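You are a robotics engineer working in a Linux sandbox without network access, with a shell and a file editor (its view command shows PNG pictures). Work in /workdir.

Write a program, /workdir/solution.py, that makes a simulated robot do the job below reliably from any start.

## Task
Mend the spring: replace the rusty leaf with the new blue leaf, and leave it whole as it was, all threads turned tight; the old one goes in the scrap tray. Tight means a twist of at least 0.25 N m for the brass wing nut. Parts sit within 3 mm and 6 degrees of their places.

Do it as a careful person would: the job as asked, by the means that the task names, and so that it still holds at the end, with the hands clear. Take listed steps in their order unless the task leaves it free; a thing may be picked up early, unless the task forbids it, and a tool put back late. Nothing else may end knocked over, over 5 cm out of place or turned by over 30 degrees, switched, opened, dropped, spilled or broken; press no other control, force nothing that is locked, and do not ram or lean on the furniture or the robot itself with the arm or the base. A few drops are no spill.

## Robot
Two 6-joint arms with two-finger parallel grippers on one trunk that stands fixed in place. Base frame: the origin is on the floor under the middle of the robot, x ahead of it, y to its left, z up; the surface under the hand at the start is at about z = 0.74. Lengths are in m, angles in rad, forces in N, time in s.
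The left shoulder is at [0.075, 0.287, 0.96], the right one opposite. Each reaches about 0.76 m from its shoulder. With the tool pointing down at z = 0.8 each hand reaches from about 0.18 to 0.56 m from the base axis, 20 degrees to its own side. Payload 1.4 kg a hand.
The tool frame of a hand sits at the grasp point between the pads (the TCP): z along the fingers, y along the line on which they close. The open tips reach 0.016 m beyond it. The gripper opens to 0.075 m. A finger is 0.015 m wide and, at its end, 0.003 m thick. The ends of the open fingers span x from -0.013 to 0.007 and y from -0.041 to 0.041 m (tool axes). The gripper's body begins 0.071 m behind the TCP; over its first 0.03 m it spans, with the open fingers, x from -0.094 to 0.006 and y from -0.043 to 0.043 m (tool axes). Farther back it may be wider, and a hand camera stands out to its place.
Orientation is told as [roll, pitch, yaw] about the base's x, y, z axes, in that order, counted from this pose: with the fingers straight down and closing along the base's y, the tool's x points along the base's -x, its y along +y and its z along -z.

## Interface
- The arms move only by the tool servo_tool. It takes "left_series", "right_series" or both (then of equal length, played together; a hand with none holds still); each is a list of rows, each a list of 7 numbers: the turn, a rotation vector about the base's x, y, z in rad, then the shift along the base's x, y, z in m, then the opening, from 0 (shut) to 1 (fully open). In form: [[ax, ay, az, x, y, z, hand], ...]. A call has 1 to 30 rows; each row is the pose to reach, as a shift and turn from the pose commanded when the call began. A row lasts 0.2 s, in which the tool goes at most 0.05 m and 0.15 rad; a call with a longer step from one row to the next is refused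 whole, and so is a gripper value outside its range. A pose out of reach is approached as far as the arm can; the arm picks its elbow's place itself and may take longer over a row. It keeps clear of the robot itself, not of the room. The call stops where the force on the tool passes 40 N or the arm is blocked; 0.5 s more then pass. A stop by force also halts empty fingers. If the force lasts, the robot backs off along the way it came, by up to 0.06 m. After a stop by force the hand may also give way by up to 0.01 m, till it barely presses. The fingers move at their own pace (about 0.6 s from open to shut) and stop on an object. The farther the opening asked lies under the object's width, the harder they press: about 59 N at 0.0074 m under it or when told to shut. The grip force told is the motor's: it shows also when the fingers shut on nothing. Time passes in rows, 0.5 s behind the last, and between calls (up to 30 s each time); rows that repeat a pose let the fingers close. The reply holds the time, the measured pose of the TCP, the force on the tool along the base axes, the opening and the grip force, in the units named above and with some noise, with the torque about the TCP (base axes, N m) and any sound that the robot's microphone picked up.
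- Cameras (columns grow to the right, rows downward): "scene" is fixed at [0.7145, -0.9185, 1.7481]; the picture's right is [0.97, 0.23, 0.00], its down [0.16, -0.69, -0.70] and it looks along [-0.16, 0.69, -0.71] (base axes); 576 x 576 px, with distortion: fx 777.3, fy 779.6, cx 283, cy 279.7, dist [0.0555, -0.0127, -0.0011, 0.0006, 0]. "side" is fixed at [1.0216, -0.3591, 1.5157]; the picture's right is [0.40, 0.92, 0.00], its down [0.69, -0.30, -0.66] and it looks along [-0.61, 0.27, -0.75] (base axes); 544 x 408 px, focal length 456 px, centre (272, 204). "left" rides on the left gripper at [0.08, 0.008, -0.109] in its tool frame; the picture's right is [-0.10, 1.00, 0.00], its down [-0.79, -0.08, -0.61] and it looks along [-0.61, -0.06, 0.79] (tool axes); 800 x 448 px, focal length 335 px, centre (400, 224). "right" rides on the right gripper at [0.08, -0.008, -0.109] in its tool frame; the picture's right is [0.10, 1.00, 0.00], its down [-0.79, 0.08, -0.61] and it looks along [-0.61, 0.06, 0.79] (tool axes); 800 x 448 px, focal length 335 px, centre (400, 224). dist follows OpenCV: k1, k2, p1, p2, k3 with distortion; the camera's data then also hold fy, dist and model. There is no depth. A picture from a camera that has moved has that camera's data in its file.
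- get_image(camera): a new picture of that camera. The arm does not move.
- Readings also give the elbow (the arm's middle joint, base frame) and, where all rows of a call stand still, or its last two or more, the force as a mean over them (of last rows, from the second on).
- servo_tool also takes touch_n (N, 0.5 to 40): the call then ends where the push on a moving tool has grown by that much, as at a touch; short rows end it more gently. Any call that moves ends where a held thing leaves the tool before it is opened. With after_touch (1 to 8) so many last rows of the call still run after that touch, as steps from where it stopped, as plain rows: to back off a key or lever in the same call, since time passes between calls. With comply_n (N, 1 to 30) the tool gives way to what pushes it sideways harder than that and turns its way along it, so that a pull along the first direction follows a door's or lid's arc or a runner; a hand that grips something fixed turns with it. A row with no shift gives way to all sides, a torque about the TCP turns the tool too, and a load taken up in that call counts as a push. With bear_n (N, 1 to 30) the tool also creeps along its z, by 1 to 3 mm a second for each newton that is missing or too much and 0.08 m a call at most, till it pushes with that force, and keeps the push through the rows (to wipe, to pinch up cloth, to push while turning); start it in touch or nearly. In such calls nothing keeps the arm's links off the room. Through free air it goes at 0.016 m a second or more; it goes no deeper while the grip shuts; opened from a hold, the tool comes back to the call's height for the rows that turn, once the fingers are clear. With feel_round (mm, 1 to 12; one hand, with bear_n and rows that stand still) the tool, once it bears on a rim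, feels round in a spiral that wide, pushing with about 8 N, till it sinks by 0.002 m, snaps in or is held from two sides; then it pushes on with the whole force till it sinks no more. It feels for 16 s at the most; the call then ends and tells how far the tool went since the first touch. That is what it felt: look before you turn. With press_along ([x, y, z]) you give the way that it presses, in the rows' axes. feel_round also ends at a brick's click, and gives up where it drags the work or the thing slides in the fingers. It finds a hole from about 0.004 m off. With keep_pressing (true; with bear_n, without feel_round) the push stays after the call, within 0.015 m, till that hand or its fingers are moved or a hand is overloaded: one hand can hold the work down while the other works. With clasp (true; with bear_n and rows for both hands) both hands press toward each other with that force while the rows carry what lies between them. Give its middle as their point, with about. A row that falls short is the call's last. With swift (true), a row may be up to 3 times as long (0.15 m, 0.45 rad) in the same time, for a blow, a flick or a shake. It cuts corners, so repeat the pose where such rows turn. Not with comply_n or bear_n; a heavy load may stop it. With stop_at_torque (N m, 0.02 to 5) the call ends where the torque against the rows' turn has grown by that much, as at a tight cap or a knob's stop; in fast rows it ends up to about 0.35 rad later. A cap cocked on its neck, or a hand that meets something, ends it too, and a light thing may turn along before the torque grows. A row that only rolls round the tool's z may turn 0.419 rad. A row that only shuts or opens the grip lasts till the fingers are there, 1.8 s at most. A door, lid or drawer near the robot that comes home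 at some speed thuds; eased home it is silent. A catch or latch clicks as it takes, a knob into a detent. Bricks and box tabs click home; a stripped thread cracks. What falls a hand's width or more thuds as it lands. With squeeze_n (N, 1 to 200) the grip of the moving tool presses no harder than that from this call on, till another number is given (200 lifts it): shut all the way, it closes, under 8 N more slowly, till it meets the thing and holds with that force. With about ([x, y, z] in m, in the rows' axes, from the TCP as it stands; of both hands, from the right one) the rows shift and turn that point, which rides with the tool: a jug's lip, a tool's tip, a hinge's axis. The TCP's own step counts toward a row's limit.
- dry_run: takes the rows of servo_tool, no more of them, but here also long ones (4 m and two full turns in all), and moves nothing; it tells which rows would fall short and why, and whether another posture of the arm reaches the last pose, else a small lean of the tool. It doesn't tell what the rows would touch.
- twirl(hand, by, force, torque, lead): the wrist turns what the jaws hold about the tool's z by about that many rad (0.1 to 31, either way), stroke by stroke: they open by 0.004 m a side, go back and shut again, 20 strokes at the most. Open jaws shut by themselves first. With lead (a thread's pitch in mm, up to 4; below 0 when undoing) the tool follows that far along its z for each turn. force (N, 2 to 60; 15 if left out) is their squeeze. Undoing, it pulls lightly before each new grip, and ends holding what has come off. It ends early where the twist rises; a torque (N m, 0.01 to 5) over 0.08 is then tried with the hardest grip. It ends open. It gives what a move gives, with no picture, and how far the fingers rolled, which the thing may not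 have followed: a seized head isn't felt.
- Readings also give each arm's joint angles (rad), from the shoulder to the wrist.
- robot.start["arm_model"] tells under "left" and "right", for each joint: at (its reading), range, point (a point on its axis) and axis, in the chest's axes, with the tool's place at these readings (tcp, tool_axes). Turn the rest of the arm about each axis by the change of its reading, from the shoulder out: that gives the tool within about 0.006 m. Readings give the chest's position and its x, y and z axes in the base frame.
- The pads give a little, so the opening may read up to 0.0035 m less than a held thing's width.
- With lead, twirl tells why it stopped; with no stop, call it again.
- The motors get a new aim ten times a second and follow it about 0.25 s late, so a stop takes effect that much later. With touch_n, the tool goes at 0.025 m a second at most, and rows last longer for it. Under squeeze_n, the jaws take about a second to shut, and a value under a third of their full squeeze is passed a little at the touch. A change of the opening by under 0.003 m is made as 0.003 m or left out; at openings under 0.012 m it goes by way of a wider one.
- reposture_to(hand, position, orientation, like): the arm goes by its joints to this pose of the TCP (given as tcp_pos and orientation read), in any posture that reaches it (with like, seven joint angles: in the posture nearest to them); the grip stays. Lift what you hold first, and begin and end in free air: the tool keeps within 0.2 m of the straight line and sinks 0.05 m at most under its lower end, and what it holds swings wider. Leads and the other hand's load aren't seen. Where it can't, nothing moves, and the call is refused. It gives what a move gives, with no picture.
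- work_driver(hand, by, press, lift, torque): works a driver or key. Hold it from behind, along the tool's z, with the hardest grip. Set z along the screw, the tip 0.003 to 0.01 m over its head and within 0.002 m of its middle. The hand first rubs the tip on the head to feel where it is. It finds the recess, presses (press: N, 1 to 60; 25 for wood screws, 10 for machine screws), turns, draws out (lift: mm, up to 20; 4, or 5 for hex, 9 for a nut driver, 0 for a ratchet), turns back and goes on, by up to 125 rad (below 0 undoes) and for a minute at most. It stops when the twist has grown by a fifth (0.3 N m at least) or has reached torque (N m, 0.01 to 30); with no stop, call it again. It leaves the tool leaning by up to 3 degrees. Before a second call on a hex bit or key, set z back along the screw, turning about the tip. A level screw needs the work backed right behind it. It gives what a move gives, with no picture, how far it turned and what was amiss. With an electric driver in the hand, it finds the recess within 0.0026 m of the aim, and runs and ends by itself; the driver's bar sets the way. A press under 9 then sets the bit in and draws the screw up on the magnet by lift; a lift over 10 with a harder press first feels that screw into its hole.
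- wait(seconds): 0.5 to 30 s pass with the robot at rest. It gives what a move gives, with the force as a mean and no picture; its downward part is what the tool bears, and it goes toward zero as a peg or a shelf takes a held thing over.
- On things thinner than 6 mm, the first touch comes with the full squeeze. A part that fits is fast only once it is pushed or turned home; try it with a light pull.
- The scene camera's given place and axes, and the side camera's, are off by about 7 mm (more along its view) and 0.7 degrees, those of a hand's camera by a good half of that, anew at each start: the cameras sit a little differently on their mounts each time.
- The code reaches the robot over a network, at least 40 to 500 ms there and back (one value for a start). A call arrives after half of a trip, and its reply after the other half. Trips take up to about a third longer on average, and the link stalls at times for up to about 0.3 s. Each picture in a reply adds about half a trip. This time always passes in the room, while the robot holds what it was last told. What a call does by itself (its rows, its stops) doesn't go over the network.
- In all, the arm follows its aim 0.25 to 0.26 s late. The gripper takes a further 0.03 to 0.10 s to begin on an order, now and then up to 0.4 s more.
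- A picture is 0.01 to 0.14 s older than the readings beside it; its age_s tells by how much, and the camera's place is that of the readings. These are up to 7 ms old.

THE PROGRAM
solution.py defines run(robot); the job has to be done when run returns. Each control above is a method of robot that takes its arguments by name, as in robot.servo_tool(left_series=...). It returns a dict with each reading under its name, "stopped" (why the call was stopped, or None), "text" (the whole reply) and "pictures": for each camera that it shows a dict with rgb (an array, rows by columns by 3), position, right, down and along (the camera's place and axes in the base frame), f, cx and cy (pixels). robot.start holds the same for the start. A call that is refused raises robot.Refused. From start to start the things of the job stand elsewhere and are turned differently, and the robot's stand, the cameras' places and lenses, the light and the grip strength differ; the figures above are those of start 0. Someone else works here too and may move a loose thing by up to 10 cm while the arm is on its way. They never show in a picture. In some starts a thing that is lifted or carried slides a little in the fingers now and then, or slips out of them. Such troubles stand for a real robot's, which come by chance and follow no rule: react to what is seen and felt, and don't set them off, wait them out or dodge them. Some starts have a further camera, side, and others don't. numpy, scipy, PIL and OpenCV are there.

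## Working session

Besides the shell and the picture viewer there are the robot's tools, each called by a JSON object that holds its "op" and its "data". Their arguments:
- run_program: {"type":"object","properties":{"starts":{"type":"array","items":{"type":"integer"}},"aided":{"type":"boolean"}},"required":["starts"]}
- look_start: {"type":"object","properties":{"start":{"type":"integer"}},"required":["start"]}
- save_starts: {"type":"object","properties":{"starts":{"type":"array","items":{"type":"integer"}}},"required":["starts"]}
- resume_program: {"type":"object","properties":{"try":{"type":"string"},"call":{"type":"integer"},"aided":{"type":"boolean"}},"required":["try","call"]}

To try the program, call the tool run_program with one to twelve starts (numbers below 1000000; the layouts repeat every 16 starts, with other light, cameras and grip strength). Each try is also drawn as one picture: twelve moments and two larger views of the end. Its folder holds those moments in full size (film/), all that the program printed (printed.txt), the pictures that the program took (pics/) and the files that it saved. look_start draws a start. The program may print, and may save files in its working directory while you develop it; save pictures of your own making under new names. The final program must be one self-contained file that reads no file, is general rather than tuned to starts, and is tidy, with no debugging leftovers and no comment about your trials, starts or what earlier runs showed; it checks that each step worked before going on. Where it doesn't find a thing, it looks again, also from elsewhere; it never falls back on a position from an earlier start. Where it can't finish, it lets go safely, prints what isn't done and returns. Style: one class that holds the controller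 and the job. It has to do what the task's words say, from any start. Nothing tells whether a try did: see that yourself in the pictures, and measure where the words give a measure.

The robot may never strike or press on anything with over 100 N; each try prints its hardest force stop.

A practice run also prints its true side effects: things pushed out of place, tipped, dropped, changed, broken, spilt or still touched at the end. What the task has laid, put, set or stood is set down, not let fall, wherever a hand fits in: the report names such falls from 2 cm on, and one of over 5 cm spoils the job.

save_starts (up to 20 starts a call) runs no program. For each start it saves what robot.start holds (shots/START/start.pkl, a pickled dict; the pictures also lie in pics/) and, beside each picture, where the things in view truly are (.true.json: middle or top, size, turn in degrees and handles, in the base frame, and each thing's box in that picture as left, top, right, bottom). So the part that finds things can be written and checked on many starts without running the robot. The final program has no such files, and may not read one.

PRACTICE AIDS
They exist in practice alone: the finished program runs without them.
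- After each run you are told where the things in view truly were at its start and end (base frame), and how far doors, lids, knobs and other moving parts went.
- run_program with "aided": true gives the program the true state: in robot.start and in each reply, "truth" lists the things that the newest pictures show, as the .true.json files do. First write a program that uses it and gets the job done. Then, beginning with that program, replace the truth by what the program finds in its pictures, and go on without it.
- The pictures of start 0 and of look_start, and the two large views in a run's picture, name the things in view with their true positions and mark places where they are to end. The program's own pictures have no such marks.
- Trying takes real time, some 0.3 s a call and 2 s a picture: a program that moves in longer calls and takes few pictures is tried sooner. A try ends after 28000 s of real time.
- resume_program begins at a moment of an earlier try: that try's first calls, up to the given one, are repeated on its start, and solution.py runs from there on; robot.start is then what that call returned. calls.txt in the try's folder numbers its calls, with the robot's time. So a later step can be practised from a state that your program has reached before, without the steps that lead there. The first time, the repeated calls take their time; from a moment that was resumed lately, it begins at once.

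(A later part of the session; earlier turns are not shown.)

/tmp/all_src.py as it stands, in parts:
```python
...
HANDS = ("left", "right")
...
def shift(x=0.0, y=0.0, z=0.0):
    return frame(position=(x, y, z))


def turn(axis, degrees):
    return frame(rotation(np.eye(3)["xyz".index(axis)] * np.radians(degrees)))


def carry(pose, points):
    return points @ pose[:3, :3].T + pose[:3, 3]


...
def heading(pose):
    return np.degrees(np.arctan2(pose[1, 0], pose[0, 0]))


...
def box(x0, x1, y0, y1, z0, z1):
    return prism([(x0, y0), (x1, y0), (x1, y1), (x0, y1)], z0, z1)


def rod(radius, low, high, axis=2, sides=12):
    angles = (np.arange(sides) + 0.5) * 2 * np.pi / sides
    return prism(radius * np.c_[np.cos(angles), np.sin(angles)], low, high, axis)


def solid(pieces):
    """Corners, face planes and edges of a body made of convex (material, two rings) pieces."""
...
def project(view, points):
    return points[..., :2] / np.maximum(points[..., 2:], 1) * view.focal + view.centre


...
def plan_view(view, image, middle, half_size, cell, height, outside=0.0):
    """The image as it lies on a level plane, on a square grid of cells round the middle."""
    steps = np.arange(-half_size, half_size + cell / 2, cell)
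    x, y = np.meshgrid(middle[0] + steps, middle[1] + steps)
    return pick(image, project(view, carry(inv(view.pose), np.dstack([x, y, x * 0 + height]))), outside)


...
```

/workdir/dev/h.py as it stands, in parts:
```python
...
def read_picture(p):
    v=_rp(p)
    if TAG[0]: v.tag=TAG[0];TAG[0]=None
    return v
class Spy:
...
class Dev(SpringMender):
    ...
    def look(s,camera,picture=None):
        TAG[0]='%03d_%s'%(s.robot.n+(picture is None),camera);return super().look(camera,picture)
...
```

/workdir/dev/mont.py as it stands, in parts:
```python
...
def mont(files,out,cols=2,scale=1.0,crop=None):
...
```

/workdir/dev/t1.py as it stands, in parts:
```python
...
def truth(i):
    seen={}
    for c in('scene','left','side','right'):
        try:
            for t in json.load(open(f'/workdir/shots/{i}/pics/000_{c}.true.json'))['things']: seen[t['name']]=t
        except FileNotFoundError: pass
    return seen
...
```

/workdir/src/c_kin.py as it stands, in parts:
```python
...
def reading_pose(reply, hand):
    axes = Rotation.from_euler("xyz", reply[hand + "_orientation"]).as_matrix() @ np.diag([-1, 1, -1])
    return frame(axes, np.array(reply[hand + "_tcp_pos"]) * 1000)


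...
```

```bash
cd /workdir; cat dev/x1.py dev/t2.py dev/an4.py dev/t1.py dev/mont.py; ls runs; ls runs/011_start0 | head -50; tail -30 runs/011_start0/printed.txt; cat shots/0/pics/000_scene.true.json | head -c 3000
```

```text
from h import *
def run(robot):
    s=Dev(Spy(robot));P=robot.start['pictures']
    try:
        for h in HANDS: s.calibrate_mount(h,P[h])
        s.find_stand(P)
        for h in HANDS: s.look(h,P[h])
        s.drive('right',s.base@shift(z=0)@grip((300,-380,980),0,0))
        h='left';pin=s.parts['left pin']
        G=grip((0,2,12),90,25)
        s.arms[h].opening=32
        s.drive(h,shift(0,-20,70)@pin.pose@G);v=s.look(h);s.measure(v,'left pin',spread(2,4))
        s.drive(h,shift(0,-5,25)@pin.pose@G);v=s.look(h);s.measure(v,'left pin',spread(1,3))
        s.drive(h,pin.pose@G,stride=8);s.settle(h,pin.pose@G,.7);v=s.look(h);s.measure(v,'left pin',spread(1,3))
        s.settle(h,pin.pose@G,.7)
        s.checkpoint('pin0')
        s.set_opening(h,0);v=s.look(h);s.measure(v,'left pin',spread(1,3))
        pin.fitted=False;pin.pose=inv(s.tool(h))@pin.pose;s.arms[h].held='left pin'
        T0=s.tool(h)
        for d in(10,30,65): s.drive(h,shift(0,-d,0)@T0,stride=8)
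        v=s.look(h);s.measure(v,'left pin',spread(1.5,4))
        s.checkpoint('pin1')
        # insertion test
        goal=lambda y:shift(-108,y,PIN_HOLE_Z)@inv(pin.pose)
        s.drive(h,goal(-96),stride=8);s.settle(h,goal(-96),.5);v=s.look(h);s.measure(v,'left pin',spread(1,2));s.settle(h,goal(-96),.5)
        v=s.look(h);s.measure(v,'left pin',spread(1,2))
        for y in(-85,-65,-55,-42):
            s.drive(h,goal(y),stride=4);v=s.look(h);s.measure(v,'left pin',spread(1,2))
        s.drive(h,goal(-106),stride=8)
        put=shift(-30,-150,7)@inv(pin.pose)
        s.drive(h,shift(z=70)@put,shift(z=20)@put);v=s.look(h);s.measure(v,'left pin',spread(1,2));put=shift(-30,-150,7)@inv(pin.pose)
        s.drive(h,shift(z=-1)@put,stride=5);v=s.look(h)
        s.set_opening(h,32);pin.pose=s.place_of('left pin');s.arms[h].held=None
        s.drive(h,shift(z=50)@put);v=s.look(h);s.measure(v,'left pin',spread(3,4))
        s.checkpoint('pin2')
    finally: s.dump()
from h import *
import t1,io,contextlib
os.makedirs('/tmp/t2',exist_ok=True);os.chdir('/tmp/t2')
G,mounts=pickle.load(open('/workdir/dev/G.pkl','rb'))
for i in range(int(sys.argv[1]),int(sys.argv[2])):
    st=pickle.load(open(f'/workdir/shots/{i}/start.pkl','rb'));tr=t1.truth(i);W=shift(*np.array(tr['rusty leaf']['centre'][:2])*1e3,740)@turn('z',-45)
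    s=Dev(Spy(SimpleNamespace(start=st),i));P=st['pictures'];o=[]
    with contextlib.redirect_stdout(io.StringIO()):
        for k,h in enumerate(HANDS):
            s.calibrate_mount(h,P[h]);m=mounts[2*i+k];old=inv(nudge(np.eye(4),m[1]*[1,1,1,.01,.01,.01])@inv(m[0]))
            d=inv(s.arms[h].mount)[:3,3]-inv(old)[:3,3];o.append('%.2f %.1f'%(FITS[-1][2].agreement,norm(d)))
        s.find_stand(P)
        for c in('scene','side','left','right'):
            v=s.look(c,P[c]);o.append('| %s %d %.2f %.2f'%(c,len(v.fit.points),v.fit.score,v.fit.agreement))
            for n,tn in(('blue leaf','blue leaf'),('tray','scrap tray')):
                s.parts[n].pose=None
                if s.find_loose(v,n,(0,-50),400):
                    d=s.parts[n].pose[:2,3]-carry(inv(W),np.array(tr[tn]['centre'])*1e3)[:2];o.append('%s(%.2f %.2f:%.0f %.0f)'%(n[0],FITS[-1][2].score,FITS[-1][2].agreement,*d))
                s.parts[n].pose=None
    print(i,' '.join(o))
from h import *
st=pickle.load(open('/workdir/shots/0/start.pkl','rb'));arm=read_arm(st,'left')
for c in((470,46),(470,258),(400,258),(400,117)):
  W=shift(*c,740)@turn('z',-45);print(c)
  for lean in(0,6,12,18):
    o=[]
    for yaw in range(-120,181,20):
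        q,m=inverse(arm,W@grip((0,0,112),yaw,lean),inverse(arm,W@grip((0,0,112),20,20),arm.joints)[0]);J=forward(arm,q)[1]
        sv=np.linalg.svd(J*np.array([1,1,1,300,300,300])[:,None])[1][-1]
        o.append('%3.0f/%.1f'%(sv,min((q-arm.limits[0]).min(),(arm.limits[1]-q).min())) if m<1 else '   -   ')
    print('%2d'%lean,' '.join(o))
print('  ',' '.join('%7d'%y for y in range(-120,181,20)))
import sys,pickle,json,time
exec(open('/workdir/src/a_geo.py').read()+open('/workdir/src/b_vis.py').read())
np.set_printoptions(precision=2,suppress=True,linewidth=170)
def truth(i):
    seen={}
    for c in('scene','left','side','right'):
        try:
            for t in json.load(open(f'/workdir/shots/{i}/pics/000_{c}.true.json'))['things']: seen[t['name']]=t
        except FileNotFoundError: pass
    return seen
S=dict(stand=(stand_solid(),np.eye(4)),rusty=(leaf_solid(130,RUST),shift(z=84)),short=(leaf_solid(85,DARK),shift(z=92)),nut=(nut_solid(),shift(z=92)),
  p1=(pin_solid(),shift(108,-41.2,82.5)),p2=(pin_solid(),shift(-108,-41.2,82.5)))
if __name__=='__main__':
  for i in range(int(sys.argv[1]),int(sys.argv[2])):
    st=pickle.load(open(f'/workdir/shots/{i}/start.pkl','rb'));tr=truth(i);c=np.array(tr['rusty leaf']['centre'])*1e3;out=[]
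    for cam,p in st['pictures'].items():
        t0=time.time();v=read_picture(p);v.pose=shift(z=-740)@v.told;no=np.zeros(v.size[::-1],bool)
        P,sc=spot(v,S,(450,0),450,no,no)
        out.append('%s %.2f (%4.0f %4.0f %4.0f) %.1fs'%(cam,sc,*(P[:2,3]-c[:2]),heading(P)+45,time.time()-t0))
    print(i,' | '.join(out))
import cv2,sys,numpy as np
def mont(files,out,cols=2,scale=1.0,crop=None):
    ims=[]
    for f in files:
        im=cv2.imread(f) if isinstance(f,str) else f
        if crop: im=im[crop[1]:crop[3],crop[0]:crop[2]]
        im=cv2.resize(im,None,fx=scale,fy=scale,interpolation=cv2.INTER_CUBIC if scale>=1 else cv2.INTER_AREA)
        if isinstance(f,str): cv2.putText(im,f.split('/')[-1][:-4],(5,18),0,.6,(0,255,255),2)
        ims.append(im)
    h=max(i.shape[0] for i in ims);w=max(i.shape[1] for i in ims)
    rows=-(-len(ims)//cols); C=np.zeros((h*rows,w*cols,3),np.uint8)
    for k,i in enumerate(ims): C[k//cols*h:k//cols*h+i.shape[0],k%cols*w:k%cols*w+i.shape[1]]=i
    cv2.imwrite(out,C)
if __name__=='__main__':
    a=sys.argv[1:]; crop=None
    if ',' in a[3]: crop=[int(x) for x in a.pop(3).split(',')]
    mont(a[3:],'/workdir/view/'+a[0]+'.png',int(a[1]),float(a[2]),crop)
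002_start8
003_start10
005_start0
006_start0
007_start0
007_start10
008_start0
009_start0
009_start10
010_start0
011_start0
calls.txt
cp_nut2.pkl
film
film.png
log.pkl
ov_120_left.jpg
ov_127_left.jpg
ov_135_left.jpg
ov_142_left.jpg
ov_149_left.jpg
ov_156_left.jpg
ov_163_left.jpg
ov_170_left.jpg
ov_177_left.jpg
ov_183_left.jpg
pics
printed.txt
solution.py
  #164 t328 l -> (-1 1 120) off [1.2 0.2 0.6 | -0.07 -0.12 0.09] F [-1.  0.  1.] M [ 0.02 -0.01  0.07] w 61.9 
  #165 open left 0 -> 19.6 f 59
  #166 t336 l -> (1 -1 122) off [-1.0 -0.1 -0.8 | -0.00 0.39 -0.11] F [-7.  0. -1.] M [-0.14 -0.2  -0.06] w 19.5 
  #167 t338 l -> (1 -1 136) off [-1.8 -0.2 -13.3 | -0.12 1.00 0.13] F [-6.  0. -6.] M [-0.01 -0.28 -0.1 ] w 19.5 
RISE 6 2.5992270051924606 84.00446796417236 []
  #168 t339 l -> (1 -1 121) off [-0.3 0.1 0.8 | 0.03 0.40 0.18] F [1. 1. 1.] M [-0.02  0.04  0.01] w 19.5 
  #169 open left 62 -> 62.4 f 0
    fit 170_left stand n 1604 score 0.88 agree 0.74 [-0.2 -0.8 0.0 | -0.00 0.03 -0.09] 0.7s
    fit 170_left nut n 172 score 0.95 agree 0.80 [0.2 0.2 0.0 | -0.46 -0.02 -9.57] 0.1s
    meas nut True (-0.3 0.1 100.6 | -0.5 -0.1 100.4) 
  #171 t349 l -> (-1 1 121) off [0.6 0.6 2.4 | 0.22 -0.15 -0.08] F [ 0. -0.  2.] M [0.01 0.04 0.06] w 62.4 
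  #172 open left 0 -> 19.5 f 59
  #173 t356 l -> (1 -1 123) off [-0.0 -0.1 0.3 | 0.31 0.39 -0.26] F [-6.  0.  1.] M [-0.04  0.03 -0.06] w 19.4 
  #174 t358 l -> (1 -1 137) off [-2.4 -1.0 -4.0 | 0.16 0.98 -0.05] F [-3.  0. -2.] M [ 0.03 -0.02  0.02] w 19.4 
RISE 7 9.840052418595917 96.06299662590027 []
  #175 t360 l -> (1 -1 122) off [-0.1 0.6 1.8 | 0.37 0.29 -0.01] F [6. 1. 3.] M [-0.05  0.21  0.02] w 19.5 
  #176 open left 62 -> 61.7 f 0
    fit 177_left stand n 1580 score 0.89 agree 0.74 [-0.1 0.6 -0.1 | -0.04 -0.07 0.09] 0.8s
    fit 177_left nut n 166 score 0.94 agree 0.83 [0.1 0.1 -0.3 | -0.55 0.18 -10.24] 0.1s
    meas nut True (-0.1 0.1 101.1 | -0.6 0.1 99.8) 
  #178 t369 l -> (-1 1 121) off [-0.8 -0.2 -1.0 | -0.11 0.15 0.00] F [-2. -1.  1.] M [0.02 0.03 0.03] w 61.7 
  #179 open left 0 -> 19.5 f 59
  #180 t374 l -> (1 -1 123) off [12.7 4.4 8.0 | 3.88 -1.92 -78.39] F [-0. -0. -1.] M [ 0.01 -0.1  -0.09] w 0.0 stopped in row 15 (left hand): the held thing left the tool; the commanded pose is now the measured one
  #181 t377 l -> (1 -1 137) off [-1.1 -1.7 0.1 | -0.10 0.43 -0.38] F [-9. -1. -1.] M [-0.01 -0.04 -0.04] w 0.0 
RISE 8 17.001379690296332 106.14132261276245 []
  #182 t379 l -> (1 -1 145) off [-0.0 -1.2 2.9 | -0.10 0.21 -0.21] F [-6. -0. -1.] M [ 0.03 -0.04 -0.04] w 0.0 
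    fit 183_left stand n 1414 score 0.88 agree 0.79 [-0.4 0.3 -0.5 | 0.00 0.05 0.10] 0.7s
    fit 183_left nut n 116 score 0.75 agree 0.38 [-4.8 0.4 -6.2 | -1.30 -5.54 4.02] 0.1s
    meas nut False (0.2 -1.7 128.4 | 0.2 -0.0 109.6) in hand (3.7 0.0 19.7 | 180.0 -15.0 180.0)
== checkpoint nut2 call 183
{"time_s": 0.0, "things": [{"name": "long black leaf", "centre": [0.47, 0.046, 0.804], "size": [0.33, 0.035, 0.025], "yaw": -45.0, "tilt": 0, "foot_top_z": [0.791, 0.816], "box": [230, 202, 337, 319]}, {"name": "blue leaf", "centre": [0.281, 0.096, 0.749], "size": [0.26, 0.035, 0.017], "yaw": -50.0, "tilt": 0, "foot_top_z": [0.74, 0.757], "box": [164, 200, 222, 290]}, {"name": "short black leaf", "centre": [0.47, 0.046, 0.826], "size": [0.17, 0.035, 0.011], "yaw": -45.0, "tilt": 0, "foot_top_z": [0.821, 0.832], "box": [249, 213, 312, 277]}, {"name": "red clip pin", "centre": [0.389, 0.118, 0.824], "size": [0.014, 0.014, 0.07], "yaw": -45.0, "tilt": 92, "foot_top_z": [0.816, 0.832], "box": [227, 205, 258, 223]}, {"name": "red clip pin", "centre": [0.542, -0.035, 0.824], "size": [0.014, 0.014, 0.07], "yaw": -45.0, "tilt": 92, "foot_top_z": [0.816, 0.832], "box": [290, 276, 323, 297]}, {"name": "brass wing nut", "centre": [0.47, 0.046, 0.844], "size": [0.049, 0.021, 0.025], "yaw": -45.0, "tilt": 0, "foot_top_z": [0.832, 0.857], "box": [271, 223, 288, 245]}, {"name": "rusty leaf", "centre": [0.47, 0.046, 0.815], "size": [0.26, 0.035, 0.017], "yaw": -45.0, "tilt": 0, "foot_top_z": [0.807, 0.824], "box": [240, 206, 326, 299]}, {"name": "scrap", "top": [0.566, -0.24, 0.744], "size": [0.304, 0.094], "yaw": -45.0}, {"name": "scrap tray", "centre": [0.566, -0.24, 0.752], "size": [0.31, 0.1, 0.025], "yaw": -45.0, "tilt": 0, "foot_top_z": [0.74, 0.765], "box": [221, 330, 381, 508]}]}
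```

View /workdir/start0/pics/000_side.png

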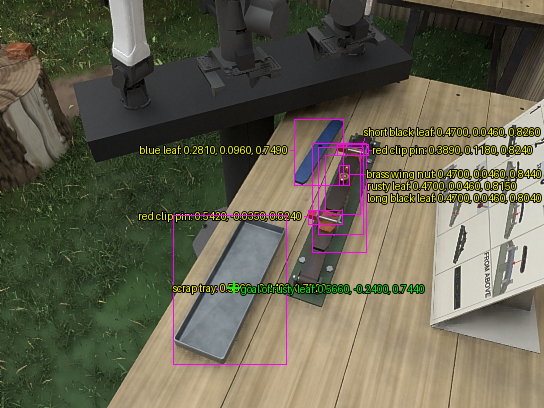

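View /workdir/start0/pics/000_scene.png

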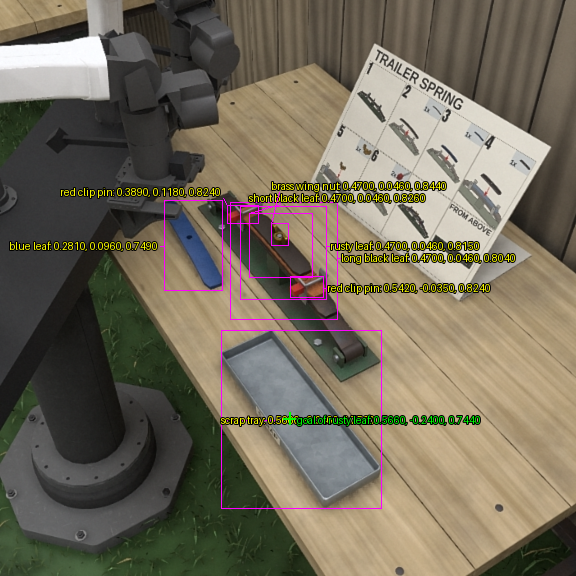

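```bash
cd /workdir; cat > dev/top2.py <<'E'
from h import *
import t1,io,contextlib
from mont import mont
ims=[]
for i in range(16):
    st=pickle.load(open(f'/workdir/shots/{i}/start.pkl','rb'));tr=t1.truth(i);W=shift(*np.array(tr['rusty leaf']['centre'][:2])*1e3,740)@turn('z',-45)
    v=_rp=read_picture(st['pictures']['scene']);v.pose=inv(W)@v.told
    im=plan_view(v,v.rgb,(0,0),480,2.2,0)[::-1,:,::-1].copy()
    px=lambda p:(int((p[0]+480)/2.2),int((480-p[1])/2.2))
    for n,c in(('blue leaf',(255,0,0)),('scrap tray',(0,255,255))):
        t=tr.get(n)
        if t is None: continue
        P=inv(W)@shift(*np.array(t['centre'])*1e3)@turn('z',t['yaw']);a,b=np.array(t['size'][:2])*500
        cv2.polylines(im,[np.array([px(q) for q in carry(P,np.array([[a,b,0],[a,-b,0],[-a,-b,0],[-a,b,0]]))])],True,c,1)
        print(i,n,P[:2,3].round(0),round(heading(P)),end=' | ')
    print(W[:2,3])
    for y in(287,-287):
        c=carry(inv(W),np.array([75,y,0.]));cv2.circle(im,px(c),int(460/2.2),(0,0,255) if y>0 else (0,255,0),1)
    cv2.line(im,px(carry(inv(W),np.array([130,-400,0.]))),px(carry(inv(W),np.array([130,400,0.]))),(255,255,255),1)
    cv2.putText(im,str(i),(5,120),0,.8,(0,255,255),2);ims.append(im[90:])
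mont(ims,'/workdir/view/top.png',4)
E
cd dev; python top2.py
```

```text
0 blue leaf [-169.  -98.] -5 | 0 scrap tray [ 270. -134.] 0 | [470.  46.]
1 blue leaf [-105. -170.] 9 | 1 scrap tray [ 270. -136.] 0 | [435. 223.]
2 blue leaf [ -64. -123.] 8 | 2 scrap tray [ 271. -135.] 0 | [399. 188.]
3 blue leaf [-313.  -57.] -6 | 3 scrap tray [ 270. -134.] 0 | [470. 258.]
4 blue leaf [-139.  -45.] -94 | 4 scrap tray [ 270. -136.] 0 | [435. 223.]
5 blue leaf [-139.  -34.] 82 | 5 scrap tray [ 148. -110.] -171 | [399. 117.]
6 blue leaf [-222.  -82.] 6 | 6 scrap tray [ 270. -134.] 0 | [470.  46.]
7 blue leaf [-90. -40.] -87 | 7 scrap tray [ 269. -135.] 0 | [435. 152.]
8 blue leaf [-91.  18.] -88 | 8 scrap tray [ 269. -135.] 0 | [400. 187.]
9 blue leaf [-148. -144.] -3 | 9 scrap tray [ 271. -135.] 0 | [470. 117.]
10 blue leaf [-195. -103.] 7 | 10 scrap tray [ 270. -134.] 0 | [470.  46.]
11 blue leaf [-267.  -60.] -17 | 11 scrap tray [ 141. -110.] 2 | [400. 258.]
12 blue leaf [-164.  -78.] -3 | 12 scrap tray [ 269. -135.] 0 | [435. 152.]
13 blue leaf [-228.  -97.] -7 | 13 scrap tray [ 270. -134.] 0 | [470.  46.]
14 blue leaf [-176.  -78.] -20 | 14 scrap tray [ 269. -135.] 0 | [435.  81.]
15 blue leaf [-161.  -73.] -4 | 15 scrap tray [ 270. -134.] 0 | [470.  46.]
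```

View /workdir/view/top.png

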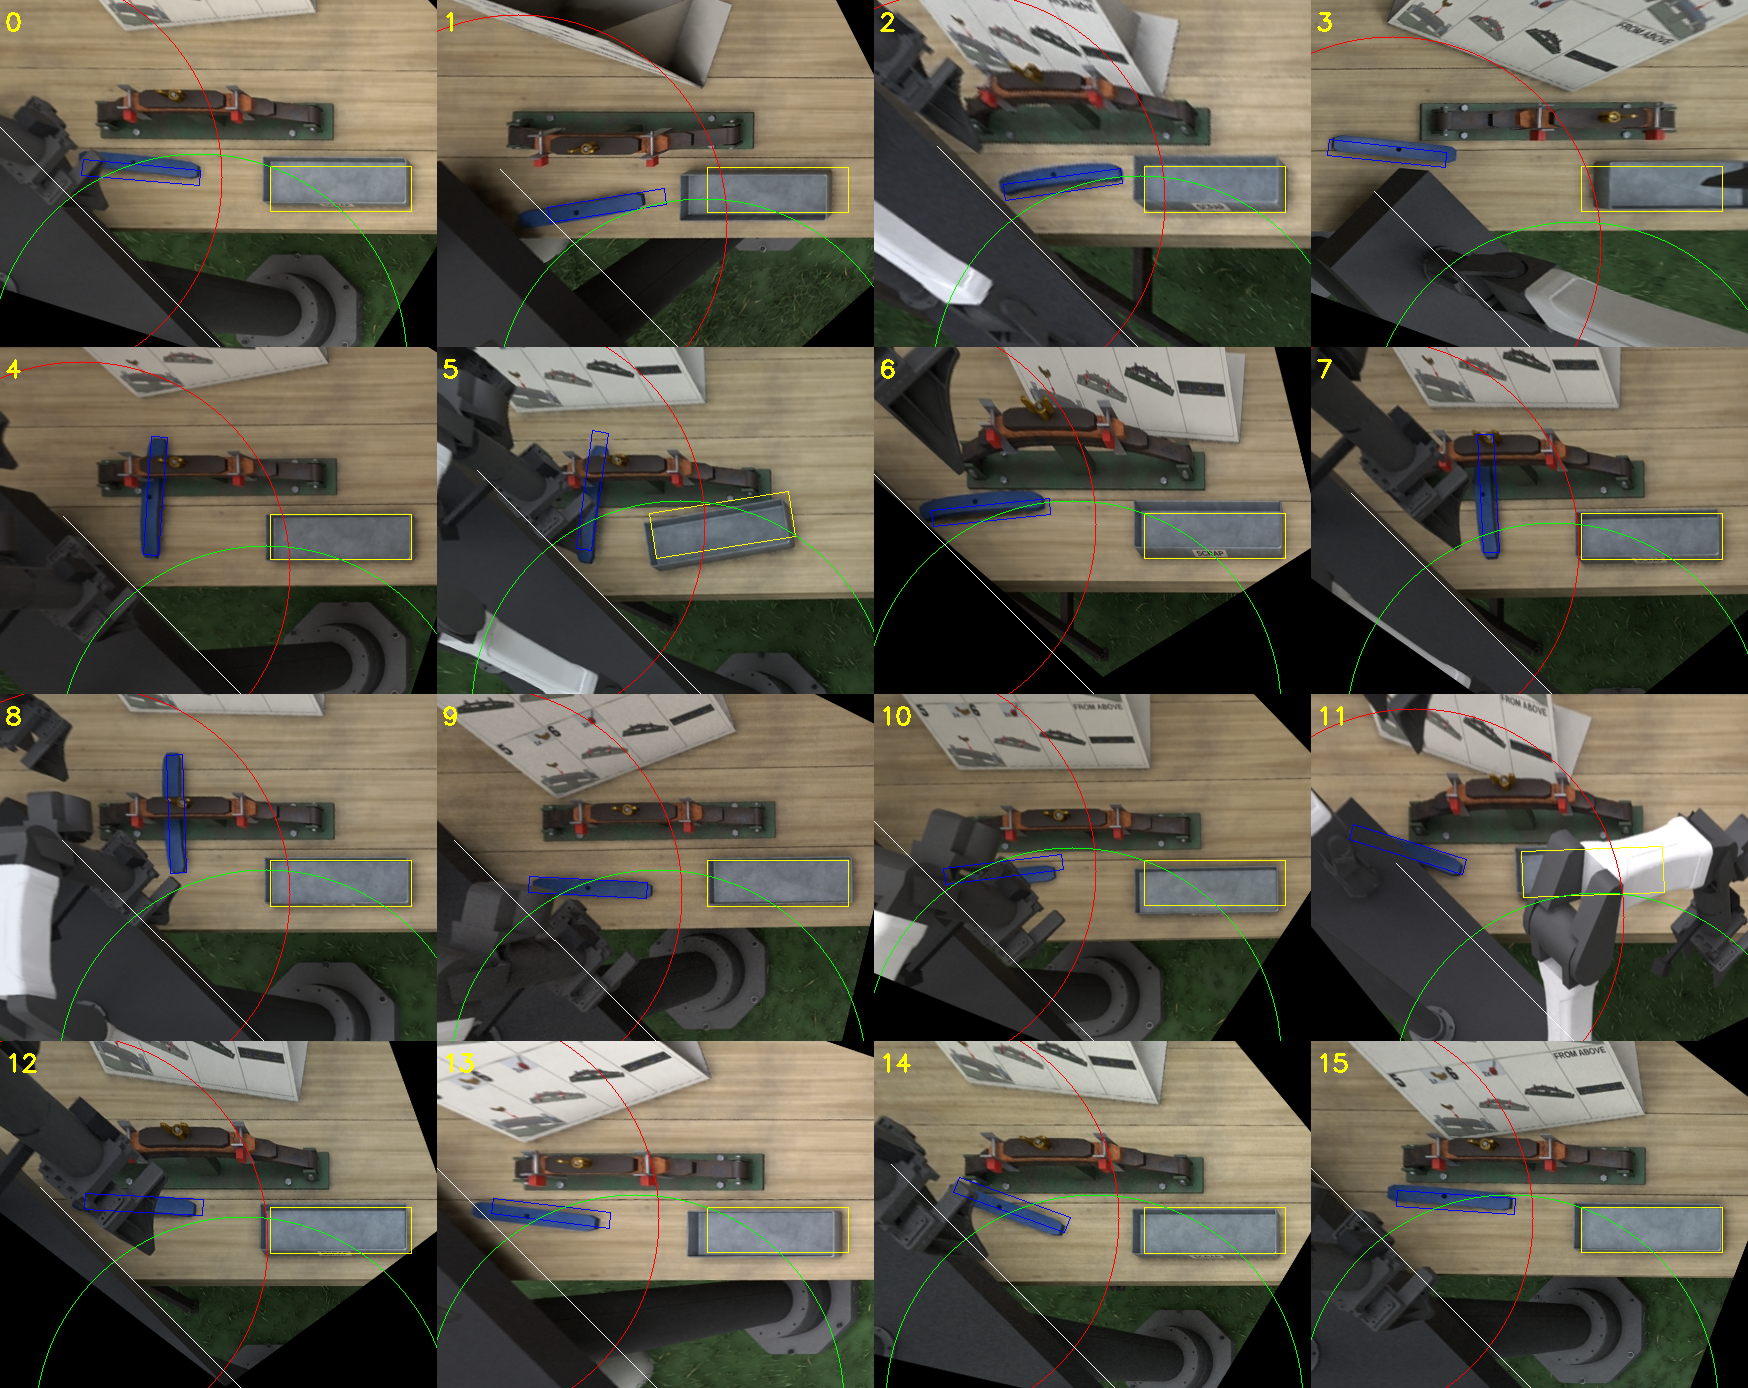

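```bash
cd /workdir; cat > dev/hull.py <<'E'
from h import *
import t1
from mont import mont
ims=[]
for i,c in((11,'scene'),(0,'scene'),(0,'side'),(8,'scene'),(2,'scene'),(3,'side')):
    st=pickle.load(open(f'/workdir/shots/{i}/start.pkl','rb'))
    if c not in st['pictures']: continue
    v=read_picture(st['pictures'][c]);K=3
    im=cv2.resize((255*(v.rgb[:,:,::-1]/255.)**.6).astype(np.uint8),None,fx=K,fy=K,interpolation=cv2.INTER_CUBIC)
    def draw(sh,P,col):
        q=(project(v,carry(inv(v.told)@P,sh.corners))+.5)*K
        for a,b,_,_ in sh.edges: cv2.line(im,tuple(q[a].astype(int)),tuple(q[b].astype(int)),col,1)
    for h in HANDS:
        P=reading_pose(st,h)
        draw(solid([(0,box(-94,6,-43,43,-101,-71)),(0,box(0,105,-28,28,-145,-95)),(0,rod(32,-230,-101,sides=6)+[-44,0,0])]),P,(0,255,255))
    draw(solid([(0,box(-100,130,-350,350,870,920))]),np.eye(4),(0,0,255))
    ims.append(cv2.resize(im[:1224,:1632],(816,612),interpolation=cv2.INTER_AREA));print(st['chest position'],np.array(st['arm_model']['left']['point']).round(3).tolist())
mont(ims[:4],'/workdir/view/hull.png',2)
print(st['arm_model']['left'])
E
cd dev; python hull.py
```

```text
[0.0, 0.0002, 0.9601] [[0.06, 0.3, -0.041], [0.08, 0.298, 0.0], [0.08, 0.298, 0.0], [0.076, 0.298, 0.264], [0.326, 0.276, 0.292], [0.365, 0.273, 0.218], [0.326, 0.276, 0.182]]
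[0.0002, 0.0001, 0.96] [[0.06, 0.3, -0.041], [0.075, 0.287, 0.0], [0.075, 0.287, 0.0], [0.107, 0.261, 0.261], [0.298, 0.1, 0.293], [0.329, 0.074, 0.219], [0.299, 0.098, 0.183]]
[0.0002, 0.0001, 0.96] [[0.06, 0.3, -0.041], [0.075, 0.287, 0.0], [0.075, 0.287, 0.0], [0.107, 0.261, 0.261], [0.298, 0.1, 0.293], [0.329, 0.074, 0.219], [0.299, 0.098, 0.183]]
[-0.0001, -0.0001, 0.96] [[0.06, 0.3, -0.041], [0.08, 0.298, 0.0], [0.08, 0.298, 0.0], [0.115, 0.295, 0.262], [0.364, 0.274, 0.293], [0.404, 0.27, 0.219], [0.365, 0.274, 0.183]]
[0.0, 0.0001, 0.9599] [[0.06, 0.3, -0.041], [0.08, 0.296, 0.0], [0.08, 0.296, 0.0], [0.108, 0.291, 0.262], [0.354, 0.244, 0.292], [0.393, 0.237, 0.219], [0.355, 0.244, 0.183]]
[-0.0, -0.0, 0.9601] [[0.06, 0.3, -0.041], [0.08, 0.297, 0.0], [0.08, 0.297, 0.0], [0.095, 0.295, 0.264], [0.34, 0.26, 0.313], [0.379, 0.255, 0.238], [0.34, 0.261, 0.203]]
{'at': [0.13998, 0.05882, 0.0, 1.55648, 1.52856, 1.5783, 0.13893], 'range': [[-2.58309, 3.01942], [-1.53589, 2.05949], [0.0, 0.0], [0.03491, 3.05433], [-1.53589, 1.53589], [0.03491, 3.10669], [-2.05949, 2.05949]], 'point': [[0.06, 0.3, -0.0409], [0.0798, 0.2972, 0.0], [0.0798, 0.2972, 0.0], [0.0952, 0.295, 0.2635], [0.3402, 0.2605, 0.3126], [0.3791, 0.255, 0.2385], [0.34, 0.2608, 0.2033]], 'axis': [[0.0, 0.0, -1.0], [0.1395, 0.9902, 0.0], [0.0, 0.0, 0.0], [0.1395, 0.9902, 0.0], [0.1395, 0.9902, 0.0], [0.9902, -0.1395, -0.0023], [0.0013, -0.0077, 1.0]], 'slides': [False, False, False, False, False, False, False], 'tcp': [0.2958, 0.2619, 0.0723], 'tool_axes': [[-1.0, 0.0011, 0.0013], [0.0011, 1.0, 0.0077], [-0.0013, 0.0077, -1.0]]}
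```

View /workdir/view/hull.png

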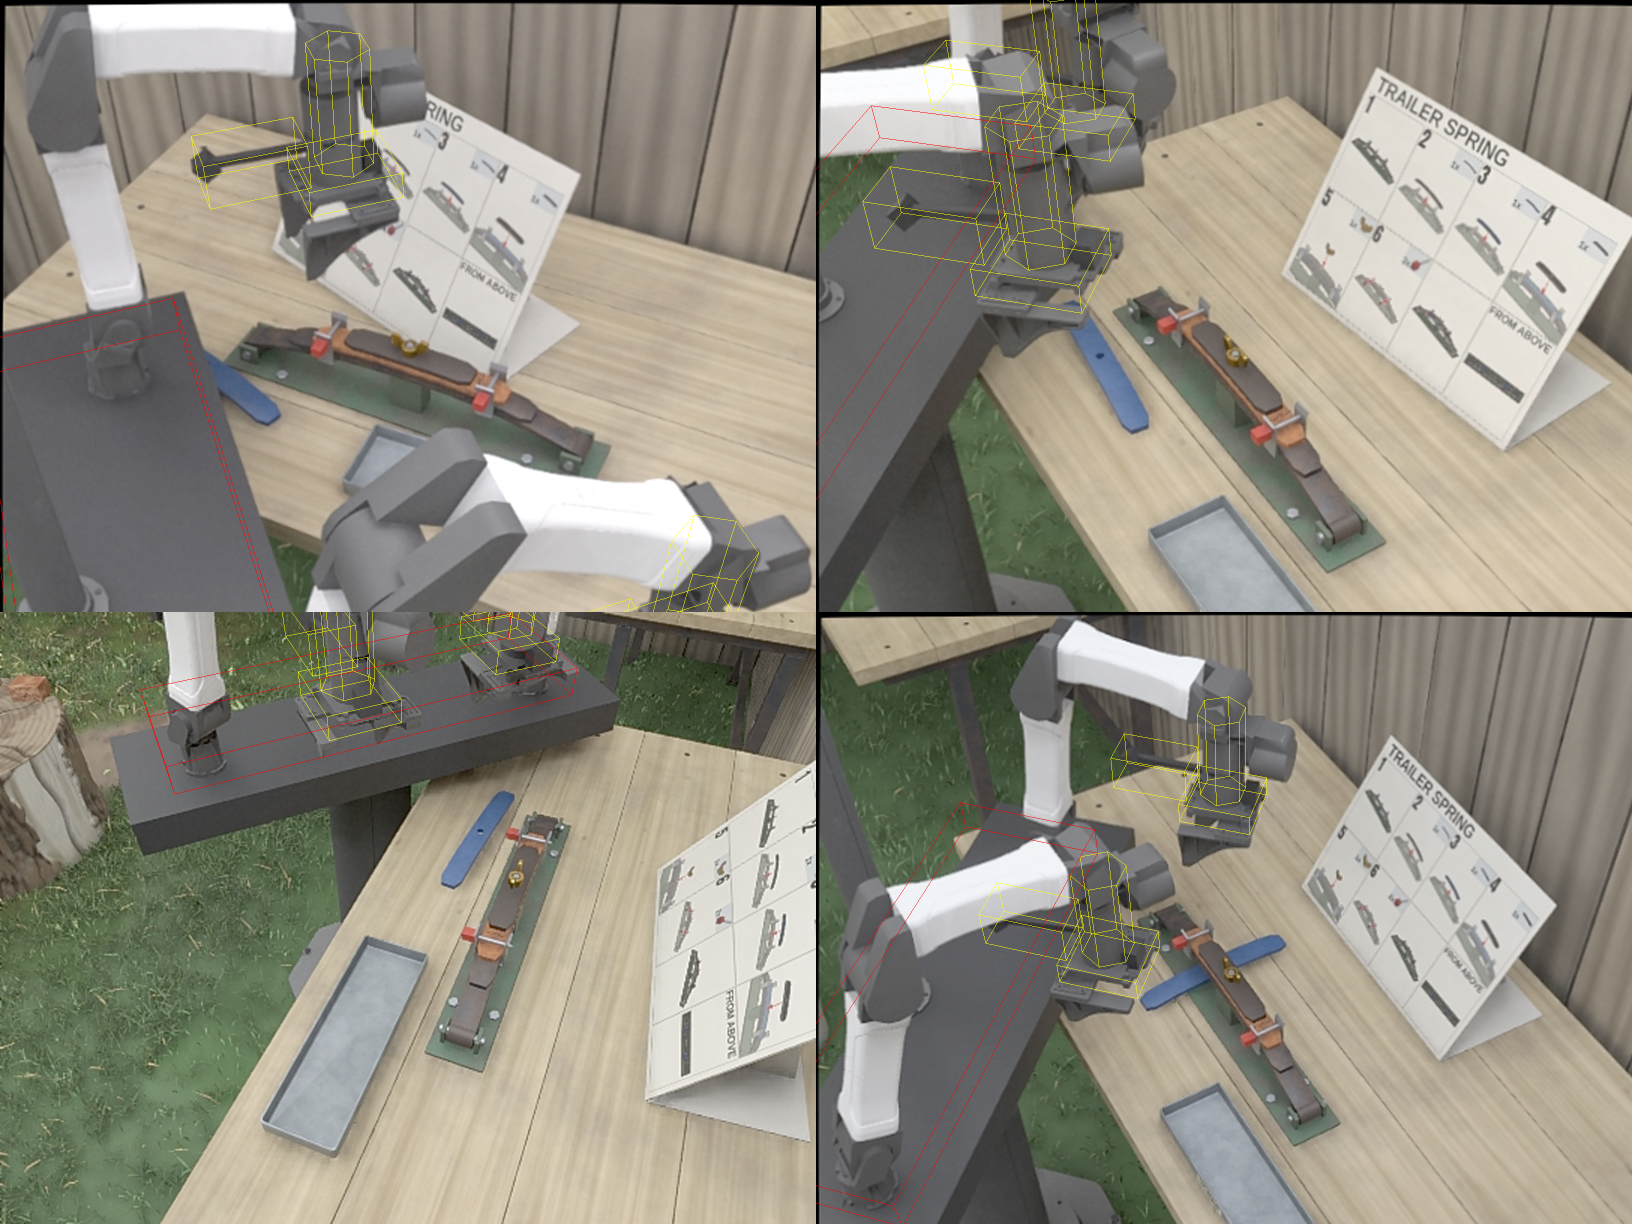

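```bash
cd /workdir; cat > dev/slab.py <<'E'
from h import *
from scipy.optimize import least_squares
import t1
st=pickle.load(open('/workdir/shots/0/start.pkl','rb'));s=Dev(Spy(SimpleNamespace(start=st)));P=st['pictures']
tr=t1.truth(0);s.base=inv(shift(*np.array(tr['rusty leaf']['centre'][:2])*1e3,740)@turn('z',-45))
os.chdir('/tmp');v=s.look('side',P['side']);T=inv(s.base)@v.pose
px=np.array([(411.3,58.7),(408,78.7),(90,138.7),(95.3,160.7),(74,83.3)])
def pts(p): x,y,z,zb,xb=p;return np.array([(x,y,z),(x,y,zb),(x,-y,z),(x,-y,zb),(xb,-y,z)])
r=least_squares(lambda p:(project(v,carry(inv(T),pts(p)))-px).ravel(),[130,400,850,800,-50]);print(r.x,r.fun)
print(r.jac.shape,np.sqrt(np.diag(inv(r.jac.T@r.jac))))
E
cd dev; python slab.py; python zoom.py 2>&1 | tail -3; cat zoom.py
```

```text
    fit 000_side stand n 600 score 0.81 agree 0.79 [-12.9 -2.0 -8.2 | 0.18 0.21 -0.32] 0.4s
[161.92 427.74 860.68 798.41 -80.34] [ 0.43 -1.55 -1.29 -1.56 -1.17  2.04  1.7   0.54  0.24 -0.06]
(10, 5) [3.23 1.43 2.93 3.15 6.76]
    cv2.imwrite('/workdir/view/'+a[1]+'.png',zoom(a[2],*[int(x) for x in a[3].split(',')],float(a[4])))
                                 ~^^^
IndexError: list index out of range
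import cv2,sys,numpy as np
def zoom(im,x0,y0,x1,y1,s,gamma=.7,grid=20):
    if isinstance(im,str): im=cv2.imread(im)
    c=im[y0:y1,x0:x1]; c=(255*(c/255.)**gamma).astype(np.uint8)
    c=cv2.resize(c,None,fx=s,fy=s,interpolation=cv2.INTER_CUBIC)
    for x in range(-(-x0//grid)*grid,x1,grid):
        X=int((x-x0+.5)*s); cv2.line(c,(X,0),(X,8),(0,255,255),1); cv2.putText(c,str(x),(X-12,20),0,.4,(0,255,255),1)
    for y in range(-(-y0//grid)*grid,y1,grid):
        Y=int((y-y0+.5)*s); cv2.line(c,(0,Y),(8,Y),(0,255,255),1); cv2.putText(c,str(y),(10,Y+4),0,.4,(0,255,255),1)
    return c
if __name__=='__main__':
    a=sys.argv
    cv2.imwrite('/workdir/view/'+a[1]+'.png',zoom(a[2],*[int(x) for x in a[3].split(',')],float(a[4])))
```

```bash
cd /workdir; cat > dev/hull2.py <<'E'
from h import *
import t1,io,contextlib
from mont import mont
ims=[];os.chdir('/tmp')
for i,c in((11,'scene'),(11,'side'),(3,'scene'),(3,'side'),(1,'scene'),(27,'side'),(19,'scene'),(27,'scene')):
    st=pickle.load(open(f'/workdir/shots/{i}/start.pkl','rb'))
    if c not in st['pictures']: continue
    s=Dev(Spy(SimpleNamespace(start=st)));tr=t1.truth(i);s.base=inv(shift(*np.array(tr['rusty leaf']['centre'][:2])*1e3,740)@turn('z',-45))
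    v=s.look(c,st['pictures'][c]);T=inv(s.base)@v.pose;K=2
    im=cv2.resize((255*(v.rgb[:,:,::-1]/255.)**.6).astype(np.uint8),None,fx=K,fy=K,interpolation=cv2.INTER_CUBIC)
    sh=solid([(0,box(-80,160,-428,428,798,860))]);q=(project(v,carry(inv(T),sh.corners))+.5)*K
    for a,b,_,_ in sh.edges: cv2.line(im,tuple(q[a].astype(int)),tuple(q[b].astype(int)),(0,0,255),1)
    ims.append(cv2.resize(im,None,fx=550/im.shape[1],fy=550/im.shape[1],interpolation=cv2.INTER_AREA))
mont(ims[:6],'/workdir/view/hull.png',3)
E
cd dev; python hull2.py >/dev/null
```

```text
(no output)
```

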